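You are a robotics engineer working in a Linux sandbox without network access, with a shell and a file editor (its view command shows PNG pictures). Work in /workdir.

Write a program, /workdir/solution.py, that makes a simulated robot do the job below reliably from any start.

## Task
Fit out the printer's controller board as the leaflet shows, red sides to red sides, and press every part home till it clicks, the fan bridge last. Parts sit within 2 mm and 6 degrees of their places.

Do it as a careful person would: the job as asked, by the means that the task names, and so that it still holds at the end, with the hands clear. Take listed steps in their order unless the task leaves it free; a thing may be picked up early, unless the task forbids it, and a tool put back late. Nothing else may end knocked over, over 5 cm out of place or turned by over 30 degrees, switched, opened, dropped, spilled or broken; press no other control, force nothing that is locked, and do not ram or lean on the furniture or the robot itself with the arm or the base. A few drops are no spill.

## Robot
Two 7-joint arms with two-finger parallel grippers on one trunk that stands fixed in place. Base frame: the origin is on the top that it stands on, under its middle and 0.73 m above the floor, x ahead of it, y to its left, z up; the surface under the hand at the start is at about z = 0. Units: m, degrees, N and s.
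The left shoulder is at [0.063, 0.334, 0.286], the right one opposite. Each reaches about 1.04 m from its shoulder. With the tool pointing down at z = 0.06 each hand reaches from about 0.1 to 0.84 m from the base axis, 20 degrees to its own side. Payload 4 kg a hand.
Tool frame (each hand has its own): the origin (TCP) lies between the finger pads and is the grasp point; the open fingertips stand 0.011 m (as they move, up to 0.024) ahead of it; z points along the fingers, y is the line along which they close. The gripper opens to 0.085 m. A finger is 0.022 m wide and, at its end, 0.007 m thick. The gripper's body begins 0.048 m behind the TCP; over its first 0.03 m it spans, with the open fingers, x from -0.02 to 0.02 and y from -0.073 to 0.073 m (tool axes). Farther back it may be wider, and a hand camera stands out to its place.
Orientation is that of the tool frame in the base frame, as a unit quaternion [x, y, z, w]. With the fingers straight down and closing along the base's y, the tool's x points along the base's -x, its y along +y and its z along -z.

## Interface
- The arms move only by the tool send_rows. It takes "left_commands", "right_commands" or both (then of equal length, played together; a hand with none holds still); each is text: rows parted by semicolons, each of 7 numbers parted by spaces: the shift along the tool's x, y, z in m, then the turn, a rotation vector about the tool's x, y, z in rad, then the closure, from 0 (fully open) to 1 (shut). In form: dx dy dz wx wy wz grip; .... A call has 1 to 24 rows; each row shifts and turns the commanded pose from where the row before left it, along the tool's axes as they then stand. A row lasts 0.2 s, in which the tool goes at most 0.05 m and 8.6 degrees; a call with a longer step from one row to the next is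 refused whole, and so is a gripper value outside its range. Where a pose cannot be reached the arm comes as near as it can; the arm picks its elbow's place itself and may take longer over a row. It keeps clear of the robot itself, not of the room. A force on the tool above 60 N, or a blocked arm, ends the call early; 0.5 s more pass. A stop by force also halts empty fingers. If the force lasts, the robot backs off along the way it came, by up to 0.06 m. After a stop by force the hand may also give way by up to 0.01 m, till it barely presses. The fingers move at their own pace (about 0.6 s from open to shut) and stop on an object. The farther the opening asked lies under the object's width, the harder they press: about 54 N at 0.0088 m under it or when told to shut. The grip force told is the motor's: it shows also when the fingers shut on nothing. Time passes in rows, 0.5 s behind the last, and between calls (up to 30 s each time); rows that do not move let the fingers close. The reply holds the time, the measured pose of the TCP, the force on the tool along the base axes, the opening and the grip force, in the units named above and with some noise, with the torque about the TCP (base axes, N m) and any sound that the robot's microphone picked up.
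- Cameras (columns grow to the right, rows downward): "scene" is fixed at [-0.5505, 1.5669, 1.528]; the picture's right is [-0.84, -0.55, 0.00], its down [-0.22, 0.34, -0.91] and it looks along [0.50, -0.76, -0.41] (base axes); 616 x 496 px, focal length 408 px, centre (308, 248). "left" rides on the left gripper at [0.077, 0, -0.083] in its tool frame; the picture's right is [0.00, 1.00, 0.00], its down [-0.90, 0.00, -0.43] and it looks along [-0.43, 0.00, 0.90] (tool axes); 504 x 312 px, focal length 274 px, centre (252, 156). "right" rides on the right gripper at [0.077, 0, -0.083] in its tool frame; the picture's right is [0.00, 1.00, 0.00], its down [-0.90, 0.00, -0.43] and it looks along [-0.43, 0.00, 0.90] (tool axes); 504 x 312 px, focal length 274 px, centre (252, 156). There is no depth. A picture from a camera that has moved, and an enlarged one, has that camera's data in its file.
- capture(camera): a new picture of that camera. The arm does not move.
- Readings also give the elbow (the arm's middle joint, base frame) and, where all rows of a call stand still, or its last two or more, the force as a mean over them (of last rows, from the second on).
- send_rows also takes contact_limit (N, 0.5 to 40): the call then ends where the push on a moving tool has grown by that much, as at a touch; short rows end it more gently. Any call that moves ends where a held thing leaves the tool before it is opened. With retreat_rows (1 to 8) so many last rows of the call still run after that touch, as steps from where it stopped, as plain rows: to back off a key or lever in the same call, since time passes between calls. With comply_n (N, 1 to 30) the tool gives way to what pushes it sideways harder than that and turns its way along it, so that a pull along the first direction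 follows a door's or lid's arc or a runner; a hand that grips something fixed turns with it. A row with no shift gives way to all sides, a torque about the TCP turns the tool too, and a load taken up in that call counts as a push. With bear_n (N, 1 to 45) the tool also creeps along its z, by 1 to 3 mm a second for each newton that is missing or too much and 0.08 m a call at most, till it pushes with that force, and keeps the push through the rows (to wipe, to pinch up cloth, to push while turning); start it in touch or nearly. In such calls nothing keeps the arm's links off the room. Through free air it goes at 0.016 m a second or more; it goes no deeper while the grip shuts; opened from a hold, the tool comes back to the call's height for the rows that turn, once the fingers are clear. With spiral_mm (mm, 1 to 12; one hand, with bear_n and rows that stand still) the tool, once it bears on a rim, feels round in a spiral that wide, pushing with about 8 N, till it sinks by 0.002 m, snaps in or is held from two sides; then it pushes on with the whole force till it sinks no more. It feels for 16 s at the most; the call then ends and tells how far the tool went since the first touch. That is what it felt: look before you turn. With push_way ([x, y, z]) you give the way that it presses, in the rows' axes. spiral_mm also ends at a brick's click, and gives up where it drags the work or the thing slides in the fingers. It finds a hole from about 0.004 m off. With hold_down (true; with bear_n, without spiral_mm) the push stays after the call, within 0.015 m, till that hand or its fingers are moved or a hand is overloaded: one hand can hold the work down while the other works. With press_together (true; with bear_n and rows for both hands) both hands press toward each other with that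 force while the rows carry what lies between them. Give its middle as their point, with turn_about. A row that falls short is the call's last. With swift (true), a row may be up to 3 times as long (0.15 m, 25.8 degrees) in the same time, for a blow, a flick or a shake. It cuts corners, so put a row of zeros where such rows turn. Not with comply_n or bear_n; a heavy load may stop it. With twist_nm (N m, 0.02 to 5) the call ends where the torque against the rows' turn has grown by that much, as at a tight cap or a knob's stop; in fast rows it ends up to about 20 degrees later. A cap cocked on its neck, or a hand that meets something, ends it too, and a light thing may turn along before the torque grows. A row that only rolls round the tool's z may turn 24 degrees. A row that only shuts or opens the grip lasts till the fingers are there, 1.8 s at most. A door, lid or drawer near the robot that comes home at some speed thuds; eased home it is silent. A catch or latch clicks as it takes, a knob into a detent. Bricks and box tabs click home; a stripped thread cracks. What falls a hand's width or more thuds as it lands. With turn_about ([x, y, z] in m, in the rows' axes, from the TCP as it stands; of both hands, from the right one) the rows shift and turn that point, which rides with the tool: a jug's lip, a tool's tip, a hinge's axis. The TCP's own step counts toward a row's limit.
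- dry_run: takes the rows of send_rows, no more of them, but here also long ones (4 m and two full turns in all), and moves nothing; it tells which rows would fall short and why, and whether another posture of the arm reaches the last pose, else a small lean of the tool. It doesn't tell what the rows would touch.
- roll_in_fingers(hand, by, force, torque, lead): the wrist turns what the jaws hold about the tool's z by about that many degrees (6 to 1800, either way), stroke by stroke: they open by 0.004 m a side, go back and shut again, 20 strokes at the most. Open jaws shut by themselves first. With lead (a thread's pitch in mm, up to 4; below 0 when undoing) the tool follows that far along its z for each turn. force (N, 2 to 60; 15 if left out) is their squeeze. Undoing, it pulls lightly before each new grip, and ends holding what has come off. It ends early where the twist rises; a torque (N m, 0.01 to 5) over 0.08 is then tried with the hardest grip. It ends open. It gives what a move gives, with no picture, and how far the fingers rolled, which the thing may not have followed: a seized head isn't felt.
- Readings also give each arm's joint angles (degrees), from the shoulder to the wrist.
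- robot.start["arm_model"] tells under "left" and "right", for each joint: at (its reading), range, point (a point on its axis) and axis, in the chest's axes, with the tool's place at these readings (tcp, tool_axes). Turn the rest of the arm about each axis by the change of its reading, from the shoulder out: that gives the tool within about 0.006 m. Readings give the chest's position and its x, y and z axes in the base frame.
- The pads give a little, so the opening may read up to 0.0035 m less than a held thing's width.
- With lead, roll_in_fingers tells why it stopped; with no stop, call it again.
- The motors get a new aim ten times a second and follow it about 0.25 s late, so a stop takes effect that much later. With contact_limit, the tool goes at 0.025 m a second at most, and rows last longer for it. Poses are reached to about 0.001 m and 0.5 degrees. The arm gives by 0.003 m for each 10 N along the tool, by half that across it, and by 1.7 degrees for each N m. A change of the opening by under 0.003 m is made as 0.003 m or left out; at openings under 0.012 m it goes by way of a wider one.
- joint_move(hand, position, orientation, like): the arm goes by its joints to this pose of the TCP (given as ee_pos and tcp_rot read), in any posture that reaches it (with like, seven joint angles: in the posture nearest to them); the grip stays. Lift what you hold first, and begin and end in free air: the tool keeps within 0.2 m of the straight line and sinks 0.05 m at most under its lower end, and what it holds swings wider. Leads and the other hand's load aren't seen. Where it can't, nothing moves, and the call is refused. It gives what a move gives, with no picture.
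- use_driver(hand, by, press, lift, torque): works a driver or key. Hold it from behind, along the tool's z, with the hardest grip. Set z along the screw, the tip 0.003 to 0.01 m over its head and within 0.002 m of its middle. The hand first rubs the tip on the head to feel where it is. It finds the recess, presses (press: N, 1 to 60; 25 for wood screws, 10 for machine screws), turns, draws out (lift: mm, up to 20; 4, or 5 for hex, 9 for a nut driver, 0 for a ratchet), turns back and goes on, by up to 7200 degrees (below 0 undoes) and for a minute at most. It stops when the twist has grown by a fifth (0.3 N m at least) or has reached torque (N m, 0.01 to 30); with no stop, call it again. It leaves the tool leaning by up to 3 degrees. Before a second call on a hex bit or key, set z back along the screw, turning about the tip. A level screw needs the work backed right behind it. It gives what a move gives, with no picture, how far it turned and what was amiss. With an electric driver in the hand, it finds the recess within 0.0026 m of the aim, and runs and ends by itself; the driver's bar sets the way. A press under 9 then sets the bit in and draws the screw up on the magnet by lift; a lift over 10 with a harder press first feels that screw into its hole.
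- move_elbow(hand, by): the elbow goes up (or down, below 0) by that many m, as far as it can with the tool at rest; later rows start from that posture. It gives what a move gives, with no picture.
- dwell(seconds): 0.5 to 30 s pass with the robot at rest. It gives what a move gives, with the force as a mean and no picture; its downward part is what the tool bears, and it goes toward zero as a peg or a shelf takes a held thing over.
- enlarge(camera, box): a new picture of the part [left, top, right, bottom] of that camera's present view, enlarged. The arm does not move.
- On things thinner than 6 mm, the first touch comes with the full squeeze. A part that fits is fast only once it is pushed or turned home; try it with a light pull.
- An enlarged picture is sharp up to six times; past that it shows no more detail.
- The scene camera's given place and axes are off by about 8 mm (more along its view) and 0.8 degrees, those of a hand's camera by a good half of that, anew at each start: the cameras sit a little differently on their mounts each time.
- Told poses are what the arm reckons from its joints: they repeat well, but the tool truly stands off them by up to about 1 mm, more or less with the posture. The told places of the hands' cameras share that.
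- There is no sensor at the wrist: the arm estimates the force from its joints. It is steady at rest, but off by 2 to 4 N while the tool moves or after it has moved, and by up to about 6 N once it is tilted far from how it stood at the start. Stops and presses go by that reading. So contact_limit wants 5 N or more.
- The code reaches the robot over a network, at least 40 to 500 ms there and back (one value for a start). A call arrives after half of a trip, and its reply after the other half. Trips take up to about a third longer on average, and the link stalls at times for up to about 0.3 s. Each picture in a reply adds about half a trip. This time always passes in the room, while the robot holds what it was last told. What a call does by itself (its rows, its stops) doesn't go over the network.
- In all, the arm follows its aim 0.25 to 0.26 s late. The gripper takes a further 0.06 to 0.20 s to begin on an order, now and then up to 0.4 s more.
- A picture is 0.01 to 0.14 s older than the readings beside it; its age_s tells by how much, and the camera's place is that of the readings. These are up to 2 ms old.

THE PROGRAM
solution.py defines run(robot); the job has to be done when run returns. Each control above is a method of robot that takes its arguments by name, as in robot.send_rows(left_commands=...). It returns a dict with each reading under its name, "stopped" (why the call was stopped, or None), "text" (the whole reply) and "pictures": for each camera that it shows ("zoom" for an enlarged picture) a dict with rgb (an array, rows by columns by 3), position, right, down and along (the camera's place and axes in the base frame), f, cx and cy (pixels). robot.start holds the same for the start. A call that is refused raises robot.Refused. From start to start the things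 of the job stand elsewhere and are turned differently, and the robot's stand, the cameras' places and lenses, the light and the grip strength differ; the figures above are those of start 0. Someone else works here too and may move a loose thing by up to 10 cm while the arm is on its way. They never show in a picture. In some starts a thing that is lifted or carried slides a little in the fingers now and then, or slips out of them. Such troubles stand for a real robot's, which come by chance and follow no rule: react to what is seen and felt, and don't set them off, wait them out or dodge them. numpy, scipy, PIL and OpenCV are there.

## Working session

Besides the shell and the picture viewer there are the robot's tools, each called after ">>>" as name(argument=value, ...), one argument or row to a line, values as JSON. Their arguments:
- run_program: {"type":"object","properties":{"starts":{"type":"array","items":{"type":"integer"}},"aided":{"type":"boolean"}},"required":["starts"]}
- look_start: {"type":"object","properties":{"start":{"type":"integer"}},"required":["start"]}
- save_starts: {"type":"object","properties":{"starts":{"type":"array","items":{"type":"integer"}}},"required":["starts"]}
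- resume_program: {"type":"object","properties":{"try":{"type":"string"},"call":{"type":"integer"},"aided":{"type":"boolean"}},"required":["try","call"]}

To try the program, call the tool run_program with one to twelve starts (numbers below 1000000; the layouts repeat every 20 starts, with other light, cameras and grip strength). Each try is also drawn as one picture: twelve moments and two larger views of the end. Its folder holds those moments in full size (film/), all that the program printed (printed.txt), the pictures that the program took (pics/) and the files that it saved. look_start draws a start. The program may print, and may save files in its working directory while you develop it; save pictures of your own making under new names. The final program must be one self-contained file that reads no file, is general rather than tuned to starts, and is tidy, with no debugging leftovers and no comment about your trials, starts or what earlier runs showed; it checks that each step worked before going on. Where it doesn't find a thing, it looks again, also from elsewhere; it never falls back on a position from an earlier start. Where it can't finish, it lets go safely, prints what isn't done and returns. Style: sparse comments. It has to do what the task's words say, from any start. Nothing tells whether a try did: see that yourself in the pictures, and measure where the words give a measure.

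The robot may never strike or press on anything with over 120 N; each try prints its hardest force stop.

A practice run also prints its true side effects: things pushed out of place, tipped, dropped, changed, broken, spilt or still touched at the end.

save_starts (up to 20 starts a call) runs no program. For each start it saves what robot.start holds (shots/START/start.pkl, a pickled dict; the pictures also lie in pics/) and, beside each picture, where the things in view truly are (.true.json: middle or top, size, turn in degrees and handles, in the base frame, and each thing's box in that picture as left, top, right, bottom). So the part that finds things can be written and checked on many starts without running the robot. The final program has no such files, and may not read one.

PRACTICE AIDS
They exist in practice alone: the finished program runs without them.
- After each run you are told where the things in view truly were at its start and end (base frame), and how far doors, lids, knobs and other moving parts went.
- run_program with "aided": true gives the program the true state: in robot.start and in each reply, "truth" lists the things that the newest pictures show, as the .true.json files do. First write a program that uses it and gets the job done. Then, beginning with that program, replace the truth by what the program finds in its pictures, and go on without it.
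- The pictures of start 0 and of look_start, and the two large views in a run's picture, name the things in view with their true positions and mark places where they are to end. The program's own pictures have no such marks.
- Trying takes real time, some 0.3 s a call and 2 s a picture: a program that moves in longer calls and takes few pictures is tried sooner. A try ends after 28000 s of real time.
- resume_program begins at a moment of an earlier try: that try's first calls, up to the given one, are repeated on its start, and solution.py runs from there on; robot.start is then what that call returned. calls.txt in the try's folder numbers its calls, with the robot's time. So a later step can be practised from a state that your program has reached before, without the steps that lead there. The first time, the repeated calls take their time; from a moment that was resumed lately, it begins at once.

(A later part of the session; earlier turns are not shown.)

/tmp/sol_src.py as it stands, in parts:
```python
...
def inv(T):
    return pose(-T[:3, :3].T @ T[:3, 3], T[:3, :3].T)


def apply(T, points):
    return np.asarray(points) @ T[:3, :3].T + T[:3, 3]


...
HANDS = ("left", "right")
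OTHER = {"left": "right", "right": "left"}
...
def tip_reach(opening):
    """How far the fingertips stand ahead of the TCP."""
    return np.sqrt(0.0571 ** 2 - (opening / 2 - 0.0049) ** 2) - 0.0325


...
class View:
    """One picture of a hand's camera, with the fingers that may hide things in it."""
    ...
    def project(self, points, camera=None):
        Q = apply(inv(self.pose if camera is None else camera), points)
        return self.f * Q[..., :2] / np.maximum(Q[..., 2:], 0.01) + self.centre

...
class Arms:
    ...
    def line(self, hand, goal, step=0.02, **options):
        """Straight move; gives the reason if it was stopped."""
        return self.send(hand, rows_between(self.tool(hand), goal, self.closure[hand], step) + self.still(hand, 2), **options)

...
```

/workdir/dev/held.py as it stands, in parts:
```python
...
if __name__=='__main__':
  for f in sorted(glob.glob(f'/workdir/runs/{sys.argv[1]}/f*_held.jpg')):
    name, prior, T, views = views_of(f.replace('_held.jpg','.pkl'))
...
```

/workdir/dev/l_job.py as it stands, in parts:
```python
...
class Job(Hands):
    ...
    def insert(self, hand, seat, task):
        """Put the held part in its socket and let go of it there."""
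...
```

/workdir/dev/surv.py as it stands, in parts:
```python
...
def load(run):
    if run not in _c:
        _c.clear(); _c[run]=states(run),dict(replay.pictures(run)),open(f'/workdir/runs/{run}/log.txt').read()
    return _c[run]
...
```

View /workdir/pics/v.png

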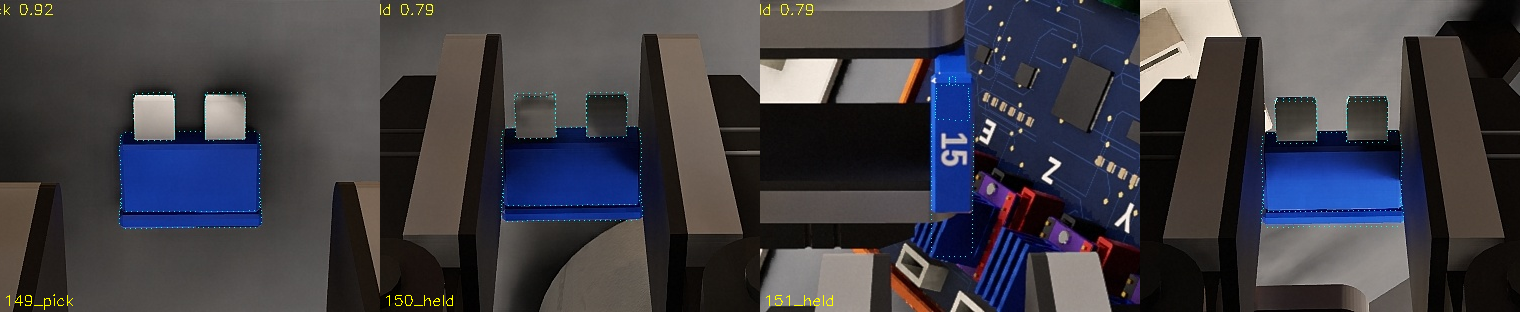

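```bash
cd /workdir; cat dev/gt.py dev/st.py dev/dbg.py; sed -n 1,200p dev/i_grasp.py; ls runs/037_start121 | grep -v '^f[0-9]'; ls runs/037_start121/pics | head -50 | tr '\n' ' '
```

```text
exec(open('/workdir/dev/off.py').read())
_,CAL=pickle.load(open('/workdir/dev/board.pkl','rb'))
def short(n): return n.replace(' motor','').replace('grey ','').replace('green terminal ','').replace('memory ','').replace('fan ','')
def debug(*a): pass
GT={}; ims=[]
for s in STARTS:
    D=f'/workdir/runs/009_start{s}/'; a=FakeArms(D,CAL[s][1]); rng=np.random.default_rng(0)
    TR=pickle.load(open(D+'truth.pkl','rb')); board=Thing('board',BOARD,CAL[s][0]); things=[board]
    for t in TR:
        if 'holder' in t['name']: things.append(Thing('holder',HOLDERS['fuse' in t['name']],pose(np.array(t['centre'])*[1,1,0],turn(UP,t['yaw']))))
    for t in TR:
        n=short(t['name'])
        if n not in KEY_COLOURS: continue
        c=np.array(t['centre']); sh=SHAPES[n]
        views=[a.view(f) for f in sorted(glob.glob(D+f"*_c{t['id']}_?.pkl"))+sorted(glob.glob(D+f"*_p{t['id']}.pkl"))]
        views=showing(views,c)
        scans=[Scan(v,things,c) for v in views]
        R=Rotation.random(12000,random_state=2).as_matrix(); R=R[np.abs(np.degrees(np.arccos(R[:,2,2]))-t['tilt'])<6]
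        if t['tilt']<10 or t['tilt']>170: R=np.array([turn(UP,y)@turn((1,0,0),t['tilt']) for y in range(0,360,5)])
        P,sc=search(sh,placed(sh,R,c),scans,[(30,12,.7,5),(12,20,.5,3),(6,24,.4,2)],rng)
        T,sup,col=refine(sh,P[:6],scans,nearby(things,c))
        GT[s,t['id']]=(n,T); m=apply(T,sh.middle)
        print(s,t['id'],n,len(views),round(sup,2),round(col),((m-c)*1000).round(1),t['tilt'],round(np.degrees(np.arccos(T[2,2]))),flush=True)
pickle.dump(GT,open('gt.pkl','wb'))
"""offline: load(run, call) -> (namespace, job);  cli: st.py RUN CALL probe.py -> solution.py"""
import sys, glob, pickle, base64
def source():
    return "".join(open(f).read() for f in sorted(glob.glob('/workdir/dev/[a-z]_*.py')) + ['/workdir/dev/dbg.py'])
def state(run, call):
    found = None
    with open(f'/workdir/runs/{run}/states.pkl', 'rb') as f:
        while True:
            try: n, s = pickle.load(f)
            except EOFError: return found
            if n <= call: found = s
class Fake:
    offline = True
    start = {}
    class Refused(Exception): pass
def lib():
    import types
    m = types.ModuleType('sol'); open('/tmp/sol_src.py','w').write(source()); exec(compile(source(), '/tmp/sol_src.py', 'exec'), m.__dict__); return m
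def load(run, call, m=None):
    m = m or lib()
    return m, m._restore(Fake(), state(run, call))
if __name__ == '__main__':
    run, call, probe = sys.argv[1], int(sys.argv[2]), sys.argv[3]
    s = base64.b64encode(pickle.dumps(state(run, call))).decode()
    open('/workdir/solution.py', 'w').write(source() + open(probe).read() + f'''

def run(robot):
    import base64
    _S["calls"] = {call}
    probe(_restore(robot, _pickle.loads(base64.b64decode("{s}"))))
''')

import pickle as _pickle, time as _time
np.set_printoptions(precision=3, suppress=True, linewidth=200)
_S = {"n": 0, "calls": 0, "t": 0.0}


def debug(*a):
    with open("/dev/stdout" if _S.get("echo") else "log.txt", "a") as f:
        print(f"[{_S['calls']} {_S['t']:.0f}s]", *[round(float(x), 4) if isinstance(x, (float, np.floating)) else x for x in a], file=f)


def debug_reply(arms, control, arguments):
    _S["calls"] += 1
    _S["t"] = arms.reply["time_s"]
    if control in ("enlarge", "capture"):
        return
    lines = [l for l in arms.reply["text"].splitlines() if not l.startswith(("left_", "right_", "time_s", "chest", "truth", "sound: none", "left joints allow", "right joints allow", "stops so far"))]
    if lines and lines != _S.get("lines"):
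        debug("  reply", control, {k: v for k, v in arguments.items() if k in ("hand", "contact_limit", "bear_n", "spiral_mm")}, " | ".join(lines)[:400])
    _S["lines"] = lines


def debug_trouble(e):
    import traceback
    debug("TROUBLE", e if isinstance(e, Trouble) else "BUG " + traceback.format_exc())


def _draw(v, shape, T, im=None):
    im = np.ascontiguousarray(v.rgb[:, :, ::-1]) if im is None else im
    if hasattr(shape, "points"):
        for u in v.project(apply(T, shape.points[shape.outline(apply(inv(T), v.pose[:3, 3]))])):
            if 0 <= u[0] < im.shape[1] - 1 and 0 <= u[1] < im.shape[0] - 1:
                im[int(round(u[1])), int(round(u[0]))] = (255, 255, 0)
    return im


def debug_fit(what, part, T, support, views):
    _S["n"] += 1
    if T is None:
        return debug(what, part.name, "no views")
    debug(f"#{_S['n']}", what, part.name, round(float(support), 2), "change", untwist(inv(part.pose) @ T) * np.repeat([1000, 57.3], 3))
    im = np.hstack([_draw(v, part.shape, T) for v in views])
    cv2.putText(im, f"{_S['n']} {what} {support:.2f}", (3, 14), 0, .5, (0, 255, 255), 1)
    cv2.imwrite(f"f{_S['n']:03d}_{what}.jpg", im)
    _pickle.dump((part.name, part.pose, T, [(v.hand, cv2.imencode(".png", v.rgb)[1], v.f, v.centre, v.pose, [(s.lo[0, 1] * 2, P) for s, P in v.fingers], v.gain) for v in views]), open(f"f{_S['n']:03d}.pkl", "wb"))


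def debug_survey(job, views):
    _S["n"] += 1
    debug(f"#{_S['n']}", "survey", [(t.name, (t.middle * 1000).round().astype(int).tolist(), round(180 - lean(t.pose))) for t in job.things if t.loose or t.name in ("holder", "leaflet")])
    ims = []
    for v in views[:4]:
        im = None
        for t in job.things:
            im = _draw(v, t.shape, t.pose, im)
        ims.append(im)
    ims += [0 * ims[0]] * (4 - len(ims))
    cv2.imwrite(f"f{_S['n']:03d}_survey.jpg", np.vstack([np.hstack(ims[:2]), np.hstack(ims[2:])]))
    _pickle.dump([(t.name, t.pose, t.loose, HOLDERS.index(t.shape) if t.name == "holder" else t.shape is MAST) for t in job.things], open(f"things{_S['n']:03d}.pkl", "wb"))


def _shape_key(shape):
    for k, v in [*SHAPES.items(), ("BOARD", BOARD), ("H0", HOLDERS[0]), ("H1", HOLDERS[1]), ("LEAFLET", LEAFLET), ("WALL", WALL), ("NEIGHBOURS", NEIGHBOURS), ("FEET", FEET), ("MAST", MAST)]:
        if v is shape:
            return k


def _state(job):
    things = [t for t in job.things if _shape_key(t.shape)]
    return dict(things=[(t.name, _shape_key(t.shape), {k: v for k, v in vars(t).items() if k not in ("name", "shape", "views")}) for t in things],
                held={h: v and (things.index(v[0]), vars(v[1])) for h, v in job.held.items() if not v or v[0] in things},
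                done=[SEATS.index(t) for t in job.done], mount=job.mount, gain=job.gain, closure=job.closure, reply={k: v for k, v in job.reply.items() if k.startswith(("left_", "right_", "time"))})


def _restore(robot, state):
    shapes = {**SHAPES, "BOARD": BOARD, "H0": HOLDERS[0], "H1": HOLDERS[1], "LEAFLET": LEAFLET, "WALL": WALL, "NEIGHBOURS": NEIGHBOURS, "FEET": FEET, "MAST": MAST}
    robot.start["pictures"] = {h: {"rgb": np.full((4, 4, 3), 128.0)} for h in HANDS}
    job = Job(robot)
    job.mount.update(state["mount"])
    job.done = [SEATS[i] for i in state["done"] if isinstance(i, int)]
    job.gain, job.closure = state["gain"], state["closure"]
    job.reply = {**state["reply"], **job.reply}
    for name, key, more in state["things"]:
        job.things.append(Thing(name, shapes[key], None))
        vars(job.things[-1]).update(more)
    job.board = next(t for t in job.things if t.name == "board")
    for h, v in state["held"].items():
        if v:
            g = Grasp(None, None, None)
            vars(g).update(v[1])
            job.held[h] = job.things[v[0]], g
    return job


_call = Arms.call


def _logged_call(self, control, **arguments):
    if type(self.robot).__name__ != "Fake":
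        with open("states.pkl", "ab") as f:
            _pickle.dump((_S["calls"], _state(self)), f)
    reply = _call(self, control, **arguments)
    debug_reply(self, control, arguments)
    return reply


Arms.call = _logged_call

# ---------------------------------------------------------------- choosing grasps

# Room at each finger on the way in, margin to other things, and the cost of making do with them.
CARE = [(4.5 * MM, 3 * MM, 0.0), (3 * MM, 1.5 * MM, 0.8), (1.8 * MM, 0.7 * MM, 2.5)]
PAD = 11 * MM
FINGER = np.array([(x, y, z) for x in np.linspace(-11, 11, 9) for y, z in ((0, 0), (3.5, 0), (7, 0), (7, -8), (7, -18))]
                  + [(x, y, z) for x in (-11, 11) for y in (0, 7) for z in np.arange(-35, 0, 2.5)]
                  + [(x, y, z) for x in (-7, 0, 7) for y, z in ((10, -7), (12.5, -12), (14.5, -19), (18, -26))]) * MM


def fingers(opening):
    return np.r_[FINGER + [0, opening / 2, 0], FINGER * [1, -1, 1] - [0, opening / 2, 0]]


def levels(tips, R):
    """The lowest and the highest level of a part that fingertips take up; at the bridge's ends they leave every level free."""
    spread = PAD * abs(R[2, 0]) + (abs(R[2, 1]) > 0.9)
    return tips[..., 2] - spread, (tips[..., 2] + spread) * (np.abs(tips[..., 0]) < 0.055)


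class Grasp:
    """The tool's pose in the part's frame, the width held there, and the opening on the way in."""

    def __init__(self, local, width, opening, cost=0.0):
        self.local, self.width, self.opening, self.cost = local, width, opening, cost

    @property
    def level(self):
        return levels(apply(self.local, (0, 0, tip_reach(self.width))), self.local)[1]

    def both_ways(self):
        return [self, Grasp(self.local @ HALF_TURN, self.width, self.opening, self.cost)]


class Ground:
    """Heights of the things round a point, widened by each margin."""
    CELL = 0.7 * MM

    def __init__(self, things, point, part=None):
        half = max(0.075, part.shape.radius + 0.04 if part else 0)
        count = int(2 * half / self.CELL)
        self.corner, eye = point[:2] - half, np.r_[point[:2], 10.0]
        cells = np.indices((count, count)).reshape(2, -1).T * self.CELL + self.corner
        rays, reach = np.c_[cells, np.zeros(len(cells))] - eye, np.ones(len(cells))
        for shape, T in nearby([t for t in things if t.shape is not MAST], point, 1.5 * half):
            reach = np.minimum(reach, shape.cast(apply(inv(T), eye), rays @ T[:3, :3]).min(0))
        # The robot will not bring its fingers close to its own feet.
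        shunned = ball_gap(np.c_[cells, np.tile((0.01, 0), (len(cells), 1))][:, None], np.r_[TRUNK[:1], COLUMNS[::9]]) < SELF_GAP
        height = np.float32(np.where(shunned, 0.1, 10 * (1 - reach))).reshape(count, count)
        disks = [cv2.getStructuringElement(cv2.MORPH_ELLIPSE, (2 * round(m / self.CELL) + 1,) * 2) for _, m, _ in CARE]
        self.heights = np.array([cv2.dilate(height, disk) for disk in disks] + [cv2.erode(height, disks[1])])
        if part:
            hovering = self.headroom(apply(part.pose, part.shape.corners), -1)
            self.heights += hovering if abs(hovering) < 1.5 * MM else 0

    def headroom(self, points, level):
        i, j = np.moveaxis(np.clip((points[..., :2] - self.corner) / self.CELL + 0.5, 0, self.heights.shape[1] - 1).astype(int), -1, 0)
        return (points[..., 2] - self.heights[level][i, j]).min(-1)

    def fit(self, R, tips, widths):
        """For each place of the fingertips, the cost of the most careful level at which they fit, and that level's room."""
        cost, room = np.full(len(tips), np.inf), np.zeros(len(tips))
        for level, (side, _, price) in enumerate(CARE):
            finger = np.r_[FINGER + [0, side, 0], FINGER[FINGER[:, 1] == 0] + [0, min(side, 2 * MM), 0]]
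            both = [(tips + s * widths[:, None] / 2 * R[:, 1])[:, None] + finger * [1, s, 1] @ R.T for s in (-1, 1)]
            free = np.min([self.headroom(points, level) for points in both], 0)
            here = np.where(free > 0.1 * MM, price + 0.3 * ramp(free, 2 * MM, 0), np.inf)
            cost, room = np.minimum(cost, here), np.where(here < cost, side, room)
        return cost, room


def tool_axes(axis, degrees):
    y = np.eye(3)[axis]
    z = turn(y, degrees) @ np.roll(y, 1)
    return np.array([np.cross(y, z), y, z]).T


@functools.cache
def pinches(shape, axis, degrees):
    """Ways to pinch a shape along one of its axes from one side: middles of the fingertips, widths, costs."""
    R, cell = tool_axes(axis, degrees), max(0.6 * MM, shape.radius / 70)
    ranges = [[0.0] if k == axis else np.arange(shape.lo[:, k].min() + cell / 2, shape.hi[:, k].max(), cell) for k in range(3)]
    cells = np.stack(np.meshgrid(*ranges), -1).reshape(-1, 3)
    covered = ((cells[:, None] >= shape.lo) & (cells[:, None] <= shape.hi) | (np.arange(3) == axis)).all(2)
    flat, covered = cells[covered.any(1)] @ R, covered[covered.any(1)]
    sturdy = np.where((shape.hi - shape.lo).min(1) > 0.9 * MM, 1, 0.35)
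    offsets = np.meshgrid(np.arange(-16, 17) * max(MM, np.ptp(flat[:, 0]) / 36), np.arange(2.5, 25, 0.5) * MM)
    aside, deeper = (a.reshape(-1, 1) for a in offsets)
    u, d = shape.middle @ R[:, 0] + aside, flat[:, 2].min() + deeper
    surely, maybe = ((np.abs(flat[:, 0] - u) < PAD + m) & (flat[:, 2] < d + m) for m in (-0.5 * MM, 0.9 * MM))
    faces, areas, middles, depths = [], [], [], []
    for extent in (shape.hi[:, axis], -shape.lo[:, axis]):
        outer = np.where(covered, extent, -1)
        faces.append(np.where(maybe, outer.max(1), -1).max(1))
        touch = (surely & (outer.max(1) > faces[-1][:, None] - 0.6 * MM)) * sturdy[outer.argmax(1)]
        areas.append(touch.sum(1) * (cell / MM) ** 2 + 1e-6)
        depths.append(d[:, 0] - np.where(touch > 0, flat[:, 2], 1).min(1))
        middles.append(touch @ flat[:, [0, 2]] / (touch.sum(1)[:, None] + 1e-6))
    tips, width, area = np.c_[u, (faces[0] - faces[1]) / 2, d] @ R.T, faces[0] + faces[1], np.minimum(*areas)
    cost = 40 / area + 0.03 * np.abs(middles[0][:, 0] - u[:, 0]) / MM + 0.3 * np.linalg.norm(middles[0] - middles[1], axis=1) / MM
    cost += 5 * ramp(np.minimum(*depths), 3.6 * MM, 2 * MM) + ramp(np.abs(aside[:, 0]), 0.016, 0.06)
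    good = (area > 2.5) & (width < 0.06) & (width > 3.4 * MM)
    return tips[good], width[good], cost[good]


def lean(R):
    return np.degrees(np.arccos(np.clip(-R[2, 2], -1, 1)))


def grasps(part, places, most_lean=50, above=-np.inf, below=np.inf):
    """For each side, the best grasp between two levels of the part that fits at all the places (pose, ground); the cheapest first."""
    found = []
    for axis, degrees in itertools.product(range(3), range(0, 360, 15)):
        R = tool_axes(axis, degrees)
        leans = [lean(T[:3, :3] @ R) for T, _ in places]
        if sum(leans) > most_lean * len(places) ** 0.5 or max(leans) > most_lean or (below < np.inf and R[2, 2] < -0.01):
            continue
        tips, width, cost = pinches(part.shape, axis, degrees)
        lowest, highest = levels(tips, R)
        keep = (lowest > above) & (highest < below)
        tips, width, cost, room = tips[keep], width[keep], cost[keep] + sum((a / 30) ** 2 for a in leans), []
        if not len(tips):
            continue
        for T, ground in places:
            price, side = ground.fit(T[:3, :3] @ R, apply(T, tips), width)
            cost, room = cost + price, room + [side]
        i = cost.argmin()
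        if cost[i] < np.inf:
            opening = width[i] + 2 * min(side[i] for side in room)
            found.append(Grasp(pose(tips[i] - tip_reach(width[i]) * R[:, 2], R), width[i], opening, cost[i]))
    return sorted(found, key=lambda g: g.cost)


def backed(T, distance):
    return T @ pose((0, 0, -distance))


def hands_apart(a, b):
    """Room between two grippers that hold the same part."""
    balls = [hand_balls(g.opening) for g in (a, b)]
    return ball_gap(*(np.c_[apply(g.local, B[:, :3]), B[:, 3]] for g, B in zip((a, b), balls)))
calls.txt
film
film.png
log.txt
pics
printed.txt
solution.py
states.pkl
things001.pkl
things021.pkl
things045.pkl
things054.pkl
things055.pkl
things091.pkl
things106.pkl
things118.pkl
things139.pkl
things143.pkl
things144.pkl
things152.pkl
things167.pkl
things171.pkl
things180.pkl
things186.pkl
things189.pkl
things193.pkl
things194.pkl
things195.pkl
things196.pkl
things197.pkl
things210.pkl
things214.pkl
things217.pkl
things220.pkl
things246.pkl
things251.pkl
things263.pkl
things268.pkl
things272.pkl
things284.pkl
things288.pkl
things294.pkl
things304.pkl
things332.pkl
things349.pkl
things350.pkl
000_left.json 000_left.png 000_right.json 000_right.png 000_scene.json 000_scene.png 008_right.json 008_right.png 012_zoom.json 012_zoom.png 013_zoom.json 013_zoom.png 014_zoom.json 014_zoom.png 015_zoom.json 015_zoom.png 019_zoom.json 019_zoom.png 020_zoom.json 020_zoom.png 021_zoom.json 021_zoom.png 022_zoom.json 022_zoom.png 026_zoom.json 026_zoom.png 030_zoom.json 030_zoom.png 034_zoom.json 034_zoom.png 038_zoom.json 038_zoom.png 044_zoom.json 044_zoom.png 052_zoom.json 052_zoom.png 053_zoom.json 053_zoom.png 054_zoom.json 054_zoom.png 055_zoom.json 055_zoom.png 059_zoom.json 059_zoom.png 060_zoom.json 060_zoom.png 061_zoom.json 061_zoom.png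 062_zoom.json 062_zoom.png 
```

```bash
cd /workdir; grep -n -A8 "def finger_shape\|def tip_reach\|^CAMERA" dev/[a-z]_*.py | cut -c1-170; sed -n 1,90p dev/d_things.py | cut -c1-150; cat runs/037_start121/pics/012_zoom.json; cat runs/037_start121/pics/000_left.json;  cat runs/037_start124/pics/000_left.json
```

```text
dev/c_arm.py:14:CAMERA = pose((0.077, 0, -0.083), turn((0, 1, 0), -25.55) @ turn(UP, 90))
dev/c_arm.py-15-
dev/c_arm.py-16-
dev/c_arm.py-17-def axis_turns(a, k):
dev/c_arm.py-18-    i, j = (k + 1) % 3, (k + 2) % 3
dev/c_arm.py-19-    R = np.zeros(a.shape + (3, 3))
dev/c_arm.py-20-    R[..., i, i] = R[..., j, j] = np.cos(a)
dev/c_arm.py-21-    R[..., j, i], R[..., i, j], R[..., k, k] = np.sin(a), -np.sin(a), 1
dev/c_arm.py-22-    return R
--
dev/c_arm.py:75:def tip_reach(opening):
dev/c_arm.py-76-    """How far the fingertips stand ahead of the TCP."""
dev/c_arm.py-77-    return np.sqrt(0.0571 ** 2 - (opening / 2 - 0.0049) ** 2) - 0.0325
dev/c_arm.py-78-
dev/c_arm.py-79-
dev/c_arm.py-80-def hand_balls(opening):
dev/c_arm.py-81-    """Balls (x, y, z, radius) that cover the gripper behind its pads, its camera and the wrist."""
dev/c_arm.py-82-    w, tip = opening / 2, tip_reach(opening)
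dev/c_arm.py-83-    knuckle = 0.052 + 0.2 * w
--
dev/c_arm.py:90:def finger_shape(opening):
dev/c_arm.py-91-    w, tip = opening / 2 / MM, tip_reach(opening) / MM
dev/c_arm.py-92-    half = [(-11, 11, w, w + 7, tip - 37.5, tip), (-7, 7, w + 7, w + 14, tip - 50, tip - 7), (-19, 19, w + 2, w + 30, -55, tip - 38)]
dev/c_arm.py-93-    boxes = [("any", *b, 0) for b in half] + [("any", x0, x1, -y1, -y0, z0, z1, 0) for x0, x1, y0, y1, z0, z1 in half]
dev/c_arm.py-94-    return Shape(boxes + [("any", -22, 22, -70, 70, -140, -48, 0)])
dev/c_arm.py-95-
dev/c_arm.py-96-
dev/c_arm.py-97-def chain(a, b, count, radius):
dev/c_arm.py-98-    t = np.linspace(0, 1, count)[:, None]

# ---------------------------------------------------------------- the things of the job (mm; red sides at -x, feet at z = 0)

def block(colour, x, y, half_x, half_y, z0, z1, chamfer=0.0):
    return colour, x - half_x, x + half_x, y - half_y, y + half_y, z0, z1, chamfer


def driver_shape(sink, card):
    boxes = [block(card, 0, 0, 7.55, 10.15, 8.5, 10.15), block(sink, 0, 1, 4.75, 6.95, 10.15, 12.1),
             block("grey", 0, -8.2, 1.2, 1.2, 10.15, 11)]
    boxes += [block(sink, x, 1, 0.5, 6.95, 12.1, 22) for x in (-4.25, -1.42, 1.42, 4.25)]
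    for x, colour in ((-6.35, "red"), (6.35, "black")):
        boxes += [block(colour, x, 0, 1.2, 10.15, *z) for z in ((6, 8.5), (10.15, 10.2))]
        boxes += [block("pin", x, (k - 3.5) * 2.54, 0.32, 0.32, 0, 6) for k in range(8)]
    return Shape(boxes, 0.9, blank=("grey",))


def fuse_shape(colour):
    blades = [block("metal", x, 0, 2.62, 0.4, 0, 6.55) for x in (-4.6, 4.6)]
    return Shape([block(colour, 0, 0, 9.1, 2.1, 6.55, 16.6, 0.26), block(colour, 0, 0, 9.45, 2.55, 16.6, 19, 0.4)] + blades, 0.7)


def board_shape():
    top = 11.6
    boxes = [block("navy", 0, 0, 79, 52, 0, top), block("black", 14, -8, 6.9, 6.9, top, 12.85),
             block("black", -20, -28, 12.5, 9.5, top, 21.95, 0.35), block("red", -34.5, -28, 2, 9.5, top, 21.95, 0.35),
             block("green", 18, -34, 12.4, 6, top, 23.3, 0.35), block("white", 56, -28, 6.4, 3.5, top, 21.5, 0.35)]
    boxes += [block("black", -58, y, 11.4, 4.45, top, 21.25, 0.35) for y in (-14, -36)]
    for s in (-1, 1):
        boxes += [block("orange", 81.5 * s, 0, 1.5, 56, 0, 14.6, 0.9), block("orange", 0, 54.5 * s, 83, 1.5, 0, 14.6, 0.9),
                  block("orange", 91 * s, 0, 8, 9, 0, 4, 0.6), block("any", 92 * s, 0, 3.5, 3.5, 4, 6.5),
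                  block("any", 68 * s, 26, 3, 3, top, 23.6)]
    for x in (-42, -14, 14, 42):
        boxes += [block(colour, x + dx, 26, 2.2, 11.4, top, 20.7, 0.2) for dx, colour in ((-6.35, "red"), (6.35, "black"))]
        boxes += [block("white", x, 46, 6.6, 3.1, top, 17.6)]
    return Shape(boxes, 1.8)


TERMINALS = (-7.5, -2.5, 2.5, 7.5)
SHAPES = {
    "blue driver": driver_shape("blue", "purple"),
    "gold driver": driver_shape("gold", "green"),
    "red fuse": fuse_shape("red"),
    "blue fuse": fuse_shape("blue"),
    "relay": Shape([block("grey", 1.5, 0, 9.5, 7.95, 8, 30, 0.75), block("red", -9.5, 0, 1.5, 7.95, 8, 30, 0.75)]
                   + [block("gold", -6.5, 0, 0.4, 3.15, 0, 8)] + [block("gold", 5, y, 2.45, 0.4, 0, 8) for y in (-4.25, 4.25)], 0.9),
    "plug": Shape([block("green", 0, 0, 10.5, 7.05, 8.4, 21.4, 0.65), block("green", 0, 0, 10.05, 3.48, 0, 8.4)]
                  + [block("grey", x, 0, 1.5, 7.1, 13.9, 16.9) for x in TERMINALS]
                  + [block("black", x, 0, 1.6, 1.6, 21.35, 21.45) for x in TERMINALS],
                  0.8, blank=("grey",), rings=[(x, 7.2 * s, 15.4, 1.72, 0, s, 0) for x in TERMINALS for s in (-1, 1)]),
    "stick": Shape([block("gold", 0, 0, 7.95, 3.72, 6.7, 36.9, 1.6), block("metal", 0, 0, 4.2, 1.3, 0, 6.7)], 0.9),
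    "bridge": Shape([block("grey", 0, 0, 20, 20, 33, 43), block("grey", 0, 0, 74.5, 21, 30, 33)]
                    + [block("black", x, 0, 6.4, 16.6, 0, 30) for x in (-68, 68)], 1.5, rings=[(0, 0, 43.05, 18.3, 0, 0, 1)]),
}
BOARD = board_shape()
HOLDERS = [
    Shape([block("white", 0, 0, 46, 75, 0, 5), block("white", 0, 55, 6.8, 3.8, 5, 16)]
          + [block("white", x, y, 9.3, 12, 5, 16) for x in (-24, 24) for y in (-48, 4)], 2.5),
    Shape([block("white", 0, 0, 46, 75, 0, 5), block("white", 0, 51, 12.9, 6.4, 5, 16), block("white", 0, -4, 12.4, 9.4, 5, 16)]
          + [block("white", x, -51, 10.8, 4.2, 5, 16) for x in (-26, 26)], 2.5),
]
LEAFLET = Shape([("any", 0, 150, -210, 210, 0, 282, 0)])
NEXT_LEAFLET = pose((0.422, -0.573, 0), turn((0, 1, 0), 20))
WALL = Shape([("any", 0, 150, -2400, 0, 0, 282, 0)])
NEIGHBOURS = Shape([block("any", 250, -430, 13, 13, 0, 25), block("any", 277, -595, 48, 78, 0, 105),
                    block("any", 300, -770, 52, 55, 0, 35)])
FEET = Shape([block("any", x, y, r * np.cos(a), r * np.sin(a), 0, top) for a in np.radians([20, 37, 53, 70])
              for x, y, r, top in ((60, -330, 48, 290), (60, 330, 48, 290), (0, 0, 47, 80))])
MAST = Shape([block("any", -5, 0, 90, 28, 80, 135)])

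# What goes where on the board, in the leaflet's order: name, place of the part's foot, height of the socket's rim.
Task = collections.namedtuple("Task", "name place rim")
SEATS = [*(Task("blue driver", (x, 26, 13.9), 20.7) for x in (-42, -14, 14)), Task("gold driver", (42, 26, 13.9), 20.7),
         Task("red fuse", (-58, -14, 14.6), 21.25), Task("blue fuse", (-58, -36, 14.6), 21.25), Task("relay", (-20, -28, 14), 21.95),
         Task("plug", (18, -34, 14.7), 23.3), Task("stick", (56, -28, 14), 21.5), Task("bridge", (0, 26, 11.6), 23.6)]
KEYED = ("blue driver", "gold driver", "relay")
# The fingers that put a part in keep above this level of it, those that hand it over keep below.
WAIST = {"blue driver": 12, "gold driver": 12, "red fuse": 13.7, "blue fuse": 13.7, "relay": 18, "plug": 13, "stick": 21, "bridge": 33.5}
HALF_TURN = pose(R=turn(UP, 180))


class Thing:
    def __init__(self, name, shape, T):
        self.name, self.shape, self.pose = name, shape, T
        self.loose = name in SHAPES
        self.views = []

    @property
    def middle(self):
        return apply(self.pose, self.shape.middle)
{"position": [0.2499, -0.229, 0.4809], "right": [0.0004, 1.0, -0.0023], "down": [1.0, -0.0004, 0.0034], "along": [0.0034, -0.0024, -1.0], "f": 547.7, "cx": 504.0, "cy": 312.0, "age_s": 0.053}{"position": [0.3683, 0.1144, 0.4041], "right": [0.0032, 1.0, 0.0054], "down": [0.9015, -0.0053, 0.4328], "along": [0.4328, 0.0035, -0.9015], "f": 273.9, "cx": 252.0, "cy": 156.0, "age_s": 0.042}{"position": [0.2698, 0.5224, 0.4331], "right": [0.0004, 1.0, -0.0012], "down": [0.9029, 0.0, 0.4299], "along": [0.4299, -0.0012, -0.9029], "f": 273.9, "cx": 252.0, "cy": 156.0, "age_s": 0.09}
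```

```bash
cd /workdir; cat > /tmp/fing.py <<'E'
import sys,glob,pickle,numpy as np,cv2
sys.path.insert(0,'/workdir/dev'); import st
m=st.lib()
def views(f):
    name,P,T,vs=pickle.load(open(f,'rb')); out=[]
    for hand,png,fo,c,pose,fing,gain in vs:
        v=m.View.__new__(m.View); v.hand=hand; v.rgb=cv2.imdecode(png,1); v.f=fo; v.centre=c; v.told=pose; v.mounts={hand:np.eye(4)}
        v.size=np.array(v.rgb.shape[1::-1]); v.fingers=[]; v.gain=gain; v.nudge=np.zeros(6); v.fing=fing
        v.smooth=cv2.GaussianBlur(np.sqrt(v.rgb.astype(np.float32)/255),(0,0),0.9); out.append(v)
    return name,P,T,out
if __name__=='__main__':
  rows=[]
  for run in sys.argv[1:]:
    got={}
    for j in sorted(glob.glob(f'/workdir/runs/{run}/f*_held.jpg')):
        name,P,T,vs=views(j.replace('_held.jpg','.pkl'))
        if len(vs)==1 or True:
          for v in vs:
            o,tool=v.fing[m.HANDS.index(v.hand)]
            if 0.015<o<0.023 and np.linalg.norm(tool[:3,3]-T[:3,3])<0.05 and tool[2,3]>0.075: got.setdefault(v.hand,[]).append((v,o,tool))
    ims=[]
    for h in m.HANDS:
      for k in (0,-1):
        if h not in got: ims.append(np.zeros((312,504,3),np.uint8)); continue
        v,o,tool=got[h][k]; im=np.ascontiguousarray(v.rgb[:,:,::-1]); t=m.tip_reach(o)
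        for s in (-1,1):
            for a,b in (((.011,s*o/2,t),(.011,s*(o/2+.007),t)),((.011,s*o/2,t),(.011,s*o/2,t-.0375)),((.011,s*o/2,t-.0375),(.011,s*(o/2+.007),t-.0375))):
                p=v.project(m.apply(tool,np.array([a,b]))); cv2.line(im,tuple(p[0].round().astype(int).tolist()),tuple(p[1].round().astype(int).tolist()),(0,255,0),1)
        cv2.putText(im,run+h,(3,14),0,.5,(0,255,255),1); ims.append(im)
    rows.append(np.hstack(ims))
  cv2.imwrite('/workdir/pics/v.png',np.vstack(rows))
E
python3 /tmp/fing.py 037_start121 037_start127 036_start112
```

```text
(no output)
```

View /workdir/pics/v.png

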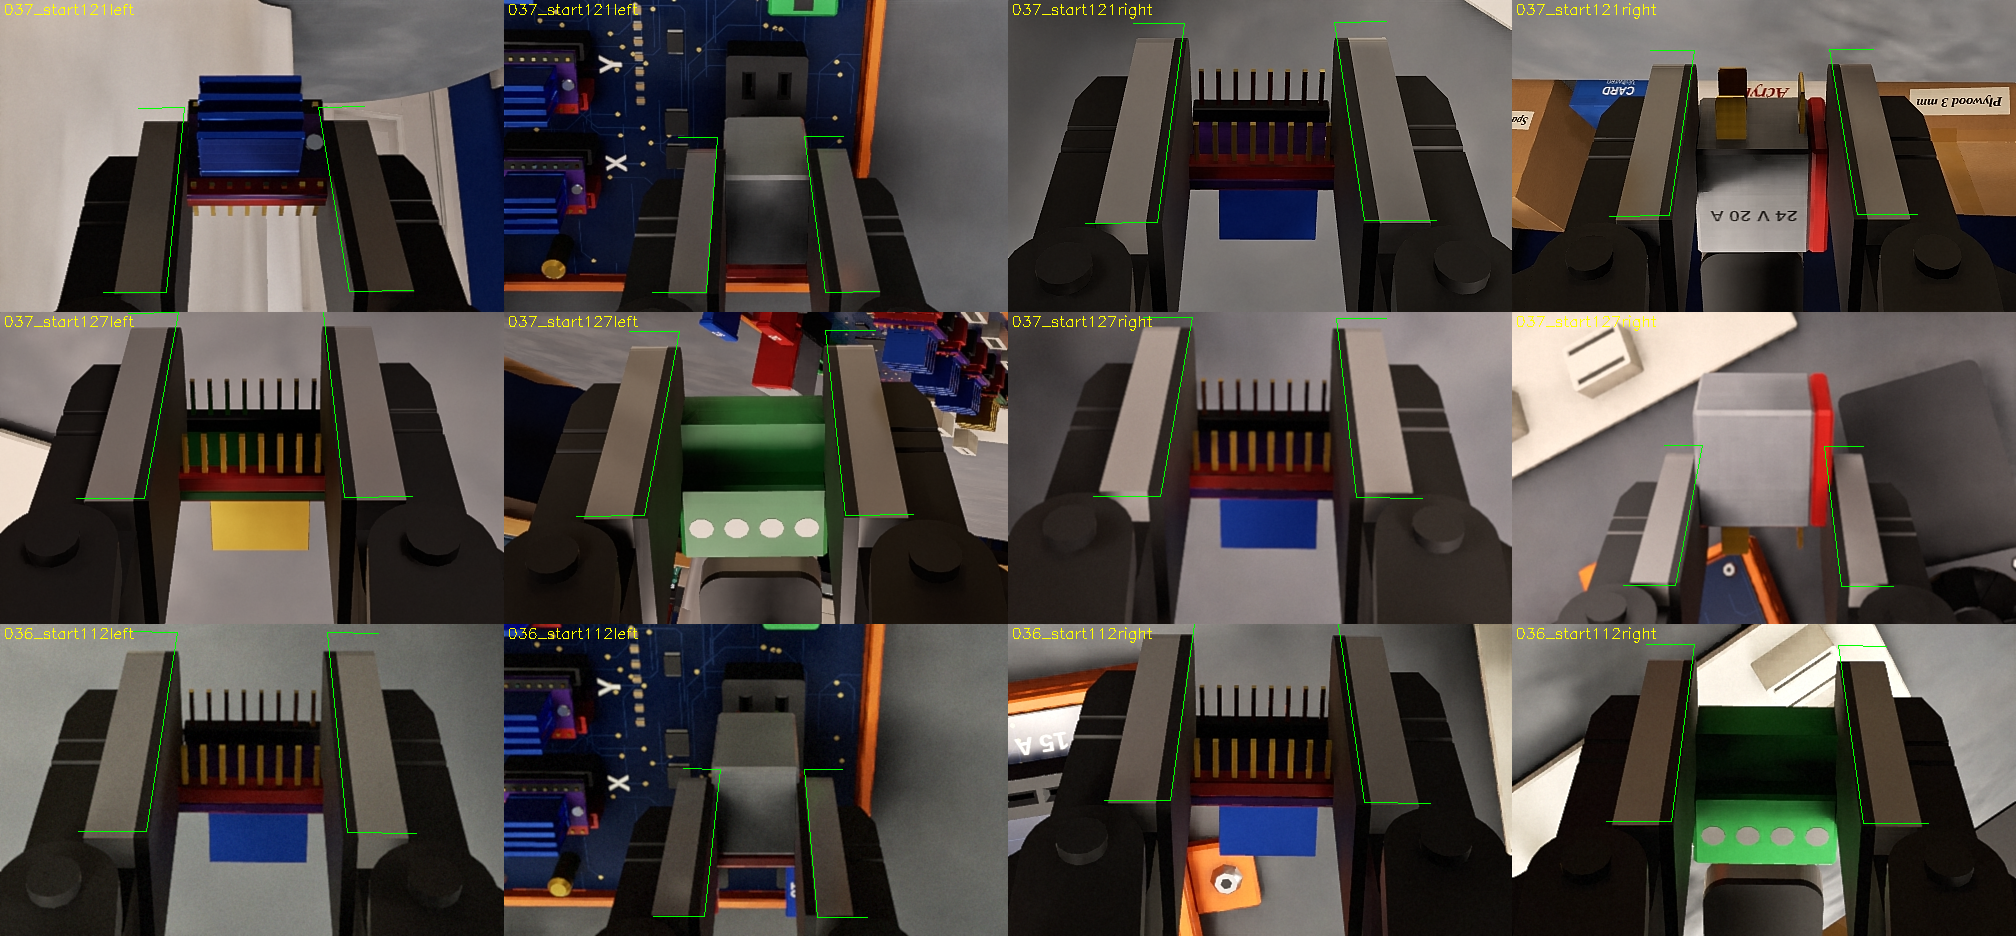

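```bash
cd /workdir; cat > /tmp/ho.py <<'E'
import pickle,sys,re,glob,numpy as np
sys.path.insert(0,'/workdir/dev'); import st
m=st.lib()
np.set_printoptions(precision=1,suppress=True,linewidth=200)
def states(d):
    S={}
    with open(d+'/states.pkl','rb') as f:
        while True:
            try: n,s=pickle.load(f); S[n]=s
            except EOFError: return S
def tool(s,h): return m.pose(s['reply'][h+'_ee_pos'],m.Rotation.from_quat(s['reply'][h+'_tcp_rot']).as_matrix())
if __name__=='__main__':
 for d in sorted(sum((glob.glob(f'/workdir/runs/{r}*') for r in sys.argv[2:]),[])):
    S=states(d)
    for l in open(d+'/log.txt'):
        if ' grip ' in l:
            w=l.split(); n=int(w[0][1:]); h=w[3]; o=m.OTHER[h]
            a,b=S[n-1],S[n]
            if not a['held'].get(o): continue
            name,_,v=a['things'][a['held'][o][0]]
            if sys.argv[1] not in name: continue
            P=v['pose']; g=a['held'][o][1]
            L=m.inv(P)@tool(a,h); G=m.inv(P)@tool(a,o)
            print(d[-12:],n,h[0],'OK ' if float(w[5])>0.002 else 'BAD','tip',m.apply(L,(0,0,m.tip_reach(float(w[4]))))*1000,'z',L[:3,2],'giver tip',m.apply(G,(0,0,m.tip_reach(g['width'])))*1000,'gF',a['reply'][o+'_gripper_force'],b['reply'][o+'_gripper_force'],'dF',np.array(b['reply'][h+'_wrist_force'])@P[:3,:3]-np.array(a['reply'][h+'_wrist_force'])@P[:3,:3],w[5],w[6])
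E
python3 /tmp/ho.py fuse 037 036 032
```

```text
/032_start16 675 r OK  tip [-0.2  0.5 14.4] z [-0.  0. -1.] giver tip [0.1 1.  0.8] gF 16.9 16.7 dF [-0.1 -0.4 -0.3] 0.0051 41.3
/032_start16 807 r OK  tip [-0.4  0.3 14.3] z [ 0. -0. -1.] giver tip [0.4 0.7 2.2] gF 16.4 16.9 dF [0.6 0.1 0.8] 0.0051 41.1
/032_start21 1040 r OK  tip [ 0.2  0.1 14.4] z [-0. -0. -1.] giver tip [-0.1  0.3  1.4] gF 16.6 16.3 dF [ 1.2 -1.6  1.2] 0.0051 55.8
/032_start21 1153 l OK  tip [ 0.6  0.4 14.4] z [ 0. -0. -1.] giver tip [ 0.1 -1.   1.6] gF 16.8 17.0 dF [-0.2  0.1 -0.3] 0.0051 56.4
/032_start30 539 l OK  tip [ 0.3  0.  14.6] z [ 0.  0. -1.] giver tip [-0.2  1.4  2. ] gF 19.7 20.4 dF [ 0.  -0.   0.2] 0.0052 51.1
/032_start30 632 l OK  tip [-0.4 -0.2 13.5] z [-0. -0. -1.] giver tip [-0.4 -0.3 11.8] gF 50.0 50.4 dF [ 0.1 -0.5 -0.1] 0.0052 50.8
/032_start33 941 l OK  tip [ 0.7 -0.3 13.7] z [ 0.  0. -1.] giver tip [ 0.4 -1.8  1.4] gF 18.5 18.2 dF [ 0.   0.3 -0.1] 0.0052 46.5
/032_start33 1023 l OK  tip [-0.1  0.  14.2] z [ 0.  0. -1.] giver tip [ 0.4 -1.3  1.3] gF 18.4 17.9 dF [-0.3  0.5 -0.2] 0.0052 46.1
/032_start35 2246 r OK  tip [ 0.8  0.1 14.1] z [-0. -0. -1.] giver tip [-0.2  1.   1.1] gF 16.6 16.8 dF [-0.9 -0.8 -0.5] 0.0052 40.7
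/032_start39 639 l OK  tip [-0.3 -0.4 15.1] z [-0. -0. -1.] giver tip [-0.1  1.2  0.8] gF 20.7 20.7 dF [-0.6  1.   0.7] 0.0052 50.9
/032_start39 765 l OK  tip [-0.3 -0.1 14.8] z [-0. -0. -1.] giver tip [-0.1 -1.4  0.6] gF 20.5 20.1 dF [-0.3 -0.1  0.6] 0.0052 51.0
036_start100 642 r OK  tip [-0.2  0.4 14.6] z [-0.  0. -1.] giver tip [-0.2 -9.6  8.9] gF 17.0 17.5 dF [-0.2  0.3  0.2] 0.0052 45.1
036_start100 766 r OK  tip [-0.2 -0.8 14.6] z [-0.  0. -1.] giver tip [-0.1 -1.1 -0.2] gF 17.2 17.7 dF [-0.1 -0.2 -0.1] 0.0052 43.6
036_start103 525 l OK  tip [-0.   0.3 14.9] z [ 0. -0. -1.] giver tip [ 0.4 -1.2  1.6] gF 17.1 17.1 dF [0. 0. 0.] 0.0053 56.6
036_start103 645 l OK  tip [ 0.8  0.1 14.2] z [-0. -0. -1.] giver tip [-0.5  1.2  1.1] gF 16.2 15.5 dF [-0.8 -0.2 -1.2] 0.0053 55.7
036_start106 781 r BAD tip [-0.4 -0.2 15.2] z [-0. -0. -1.] giver tip [-0.3  0.7  0.3] gF 16.5 16.0 dF [ 0.4 -0.2  1.4] 0.0 44.7
036_start106 838 r OK  tip [ 0.1  0.3 13.7] z [-0.  0. -1.] giver tip [ 0.1 -1.4  1. ] gF 16.1 16.1 dF [0.2 0.2 0.1] 0.0052 52.6
036_start106 965 r OK  tip [-0.1  0.6 14.1] z [ 0.  0. -1.] giver tip [-0.1  0.9  0.9] gF 16.4 16.0 dF [ 0.3 -0.7 -0.3] 0.0052 52.2
036_start109 925 r OK  tip [-0.4 -0.4 14.8] z [ 0. -0. -1.] giver tip [-0.1 -0.9  2.3] gF 17.1 16.7 dF [-0.2  0.2  0. ] 0.0052 42.1
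036_start109 1156 r OK  tip [-0.5  0.1 14.3] z [-0.  0. -1.] giver tip [-0.3  2.1 -0. ] gF 16.9 17.0 dF [-0.   0.2 -0.1] 0.0052 41.2
036_start112 956 l OK  tip [ 0.6 -0.2 14.7] z [-0.  0. -1.] giver tip [-0.2 -2.4  0.8] gF 21.1 20.6 dF [-0.4 -0.2  0. ] 0.0053 52.5
036_start112 1387 r OK  tip [ 0.4 -0.3 14. ] z [-0.  0. -1.] giver tip [-0.   1.2 -2. ] gF 20.6 19.8 dF [-0.1 -0.1  0.1] 0.0053 52.0
036_start117 575 l BAD tip [-0.3  0.7 14.7] z [ 0.  0. -1.] giver tip [-0.1 -1.1 -0.8] gF 16.2 16.3 dF [-0.3 -0.2  2.9] 0.0 47.3
036_start117 688 r OK  tip [ 0.  -0.5 14.6] z [ 0. -0. -1.] giver tip [-0.5 -2.1  1.1] gF 17.2 16.5 dF [0.2 0.2 0.2] 0.0053 55.2
036_start117 875 l OK  tip [-0.5 -0.5 14. ] z [ 0. -0. -1.] giver tip [ 0.2  0.  -0.4] gF 16.3 16.4 dF [-0.1 -0.2 -0.1] 0.0053 55.1
037_start121 1786 l OK  tip [ 0.3 -0.3 14.4] z [-0. -0. -1.] giver tip [ 0.  -3.9  2. ] gF 20.6 21.3 dF [ 0.5 -0.9 -1.6] 0.0051 40.6
037_start121 2306 r OK  tip [-0.6  0.7 14.8] z [ 0.  0. -1.] giver tip [-1.  -3.6  0.8] gF 16.7 16.2 dF [-0.6 -0.1  0.1] 0.0051 40.6
037_start121 2779 l BAD tip [-0.3  0.1 14.1] z [ 0. -0. -1.] giver tip [-0.4  2.   0.5] gF 16.7 16.8 dF [0.8 0.3 1.6] 0.0 32.3
037_start121 2890 l OK  tip [-0.5  0.5 15.1] z [-0.  0. -1.] giver tip [-0.2 -4.7  2.6] gF 17.0 17.3 dF [0.4 0.4 0.1] 0.0051 39.9
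037_start121 3025 l BAD tip [ 0.4  0.7 14.9] z [ 0. -0. -1.] giver tip [-0.1  9.7  5.9] gF 20.4 20.0 dF [ 0.3 -0.1 -0. ] 0.0 34.5
037_start121 3255 r OK  tip [-0.  -0.9 15.8] z [ 0. -0. -1.] giver tip [0.7 0.6 2.2] gF 16.9 16.7 dF [ 1.1 -1.5  0.9] 0.0051 40.4
037_start121 5102 l BAD tip [-0.5  0.2 15.1] z [-0. -0. -1.] giver tip [0.5 4.1 1.6] gF 20.8 20.3 dF [0.4 0.4 1.8] 0.0 35.1
037_start121 5243 l OK  tip [ 0.9 -0.6 14.2] z [ 0. -0. -1.] giver tip [-0.1 -2.7  0.3] gF 16.4 16.1 dF [-0.3 -0.8 -0.3] 0.0051 39.9
037_start121 5478 l OK  tip [ 0.4 -1.1 13.9] z [-0.  0. -1.] giver tip [-0.1 -1.5  0.8] gF 21.1 20.5 dF [ 0.   0.3 -0.4] 0.0051 40.2
037_start121 5670 l BAD tip [-0.1  0.2 14.5] z [ 0. -0. -1.] giver tip [-0.1 -0.6 -0.5] gF 21.1 20.9 dF [ 0.3  0.6 -0.3] 0.0 32.4
037_start121 6020 l BAD tip [ 1.3  0.4 14.1] z [ 0. -0. -1.] giver tip [ 0.2 -2.8  1.4] gF 20.5 21.1 dF [0.1 1.7 4. ] 0.0 32.3
037_start121 6074 r BAD tip [-0.4 -0.9 15.1] z [ 0. -0. -1.] giver tip [-0.8 -2.3  0.3] gF 16.6 16.3 dF [-1.6 -0.4  3.3] 0.0 34.1
037_start121 6365 r OK  tip [-0.4 -0.6 14.9] z [ 0. -0. -1.] giver tip [0.6 2.4 2.1] gF 15.9 16.3 dF [ 0.8  0.3 -0.1] 0.0051 40.3
037_start121 6492 r OK  tip [-1.  -0.2 15.4] z [-0.  0. -1.] giver tip [-0.9 -3.6  3. ] gF 20.6 21.1 dF [ 0.   0.2 -0.9] 0.0051 40.0
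037_start121 6640 l BAD tip [ 0.6  0.4 14.6] z [-0. -0. -1.] giver tip [-0.2  2.9  1.6] gF 16.5 16.4 dF [0.7 0.1 1.9] 0.0 33.0
037_start121 6698 l OK  tip [ 0.5 -0.1 15.8] z [ 0. -0. -1.] giver tip [-0.1  3.4  3.8] gF 20.0 20.8 dF [ 1.3  0.3 -0.6] 0.0051 39.7
037_start121 6865 l OK  tip [ 0.6  0.1 15. ] z [-0.  0. -1.] giver tip [-0.2 -4.2  2.9] gF 16.1 16.4 dF [ 0.6 -0.  -0.7] 0.0051 40.5
037_start121 7034 l OK  tip [-0.6  0.9 14.8] z [-0.  0. -1.] giver tip [3.9 1.1 2.5] gF 39.2 39.2 dF [-0.1  1.4  0.7] 0.0051 40.3
037_start121 7092 r BAD tip [-0.1  0.4 15.5] z [ 0.  0. -1.] giver tip [0.7 3.5 3.7] gF 16.8 16.1 dF [-0.1  0.1  0.1] 0.0 34.2
037_start121 7144 r BAD tip [ 0.5 -1.1 14.3] z [ 0. -0. -1.] giver tip [-0.8 -2.9  0.1] gF 17.0 16.8 dF [ 0.1 -1.3  2.5] 0.0 34.7
037_start124 1037 l OK  tip [ 0.   0.1 14.5] z [-0.  0. -1.] giver tip [ 0.3 12.5 11.3] gF 18.8 19.2 dF [0.4 0.  0. ] 0.0053 49.6
037_start124 1173 r OK  tip [ 0.7 -0.1 14.4] z [ 0. -0. -1.] giver tip [ 0.1 -1.   0.4] gF 19.8 19.8 dF [-0.2  0.2 -0.3] 0.0053 49.0
037_start127 545 r OK  tip [ 0.1 -0.1 14.4] z [-0.  0. -1.] giver tip [ 0.  -1.7  1.4] gF 16.7 17.0 dF [-0.1  0.2 -0.1] 0.0052 42.8
037_start127 664 r OK  tip [-0.3  0.5 14.3] z [ 0.  0. -1.] giver tip [-0.2 -1.8  1.5] gF 17.0 16.8 dF [-0.  -0.5  0.3] 0.0052 42.4
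037_start130 588 l OK  tip [ 0.   0.1 14.7] z [ 0.  0. -1.] giver tip [ 0.2 -1.7  1. ] gF 17.6 18.1 dF [ 0.5 -0.2  0. ] 0.0052 44.8
037_start130 681 l OK  tip [-0.4  0.4 14.9] z [-0.  0. -1.] giver tip [ 0.1  0.3 11.4] gF 43.3 42.7 dF [-1.  -0.1 -0.1] 0.0052 44.0
037_start134 635 l OK  tip [ 0.4  0.5 14.8] z [-0. -0. -1.] giver tip [ 0.3 -1.2  0.5] gF 18.8 18.3 dF [-0.4  0.5 -0.2] 0.0052 46.2
037_start134 1039 r OK  tip [ 0.   0.2 15.5] z [ 0. -0. -1.] giver tip [-0.7  1.   2.8] gF 18.3 18.3 dF [ 0.2 -0.1 -0. ] 0.0052 46.2
037_start134 1336 r OK  tip [-0.1  0.4 14.8] z [-0.  0. -1.] giver tip [-0.2  1.4 -0.1] gF 18.5 18.6 dF [ 0.1  0.1 -0. ] 0.0052 46.2
037_start138 547 r OK  tip [-0.5  0.2 14.1] z [-0. -0. -1.] giver tip [-0.1 -1.6  1.2] gF 18.7 19.2 dF [ 0.3 -0.3  0.4] 0.0051 49.7
037_start138 662 l OK  tip [-0.4  0.5 14.9] z [ 0.  0. -1.] giver tip [0.1 2.  0.9] gF 19.7 19.5 dF [0.3 0.2 0.4] 0.0051 49.3
```

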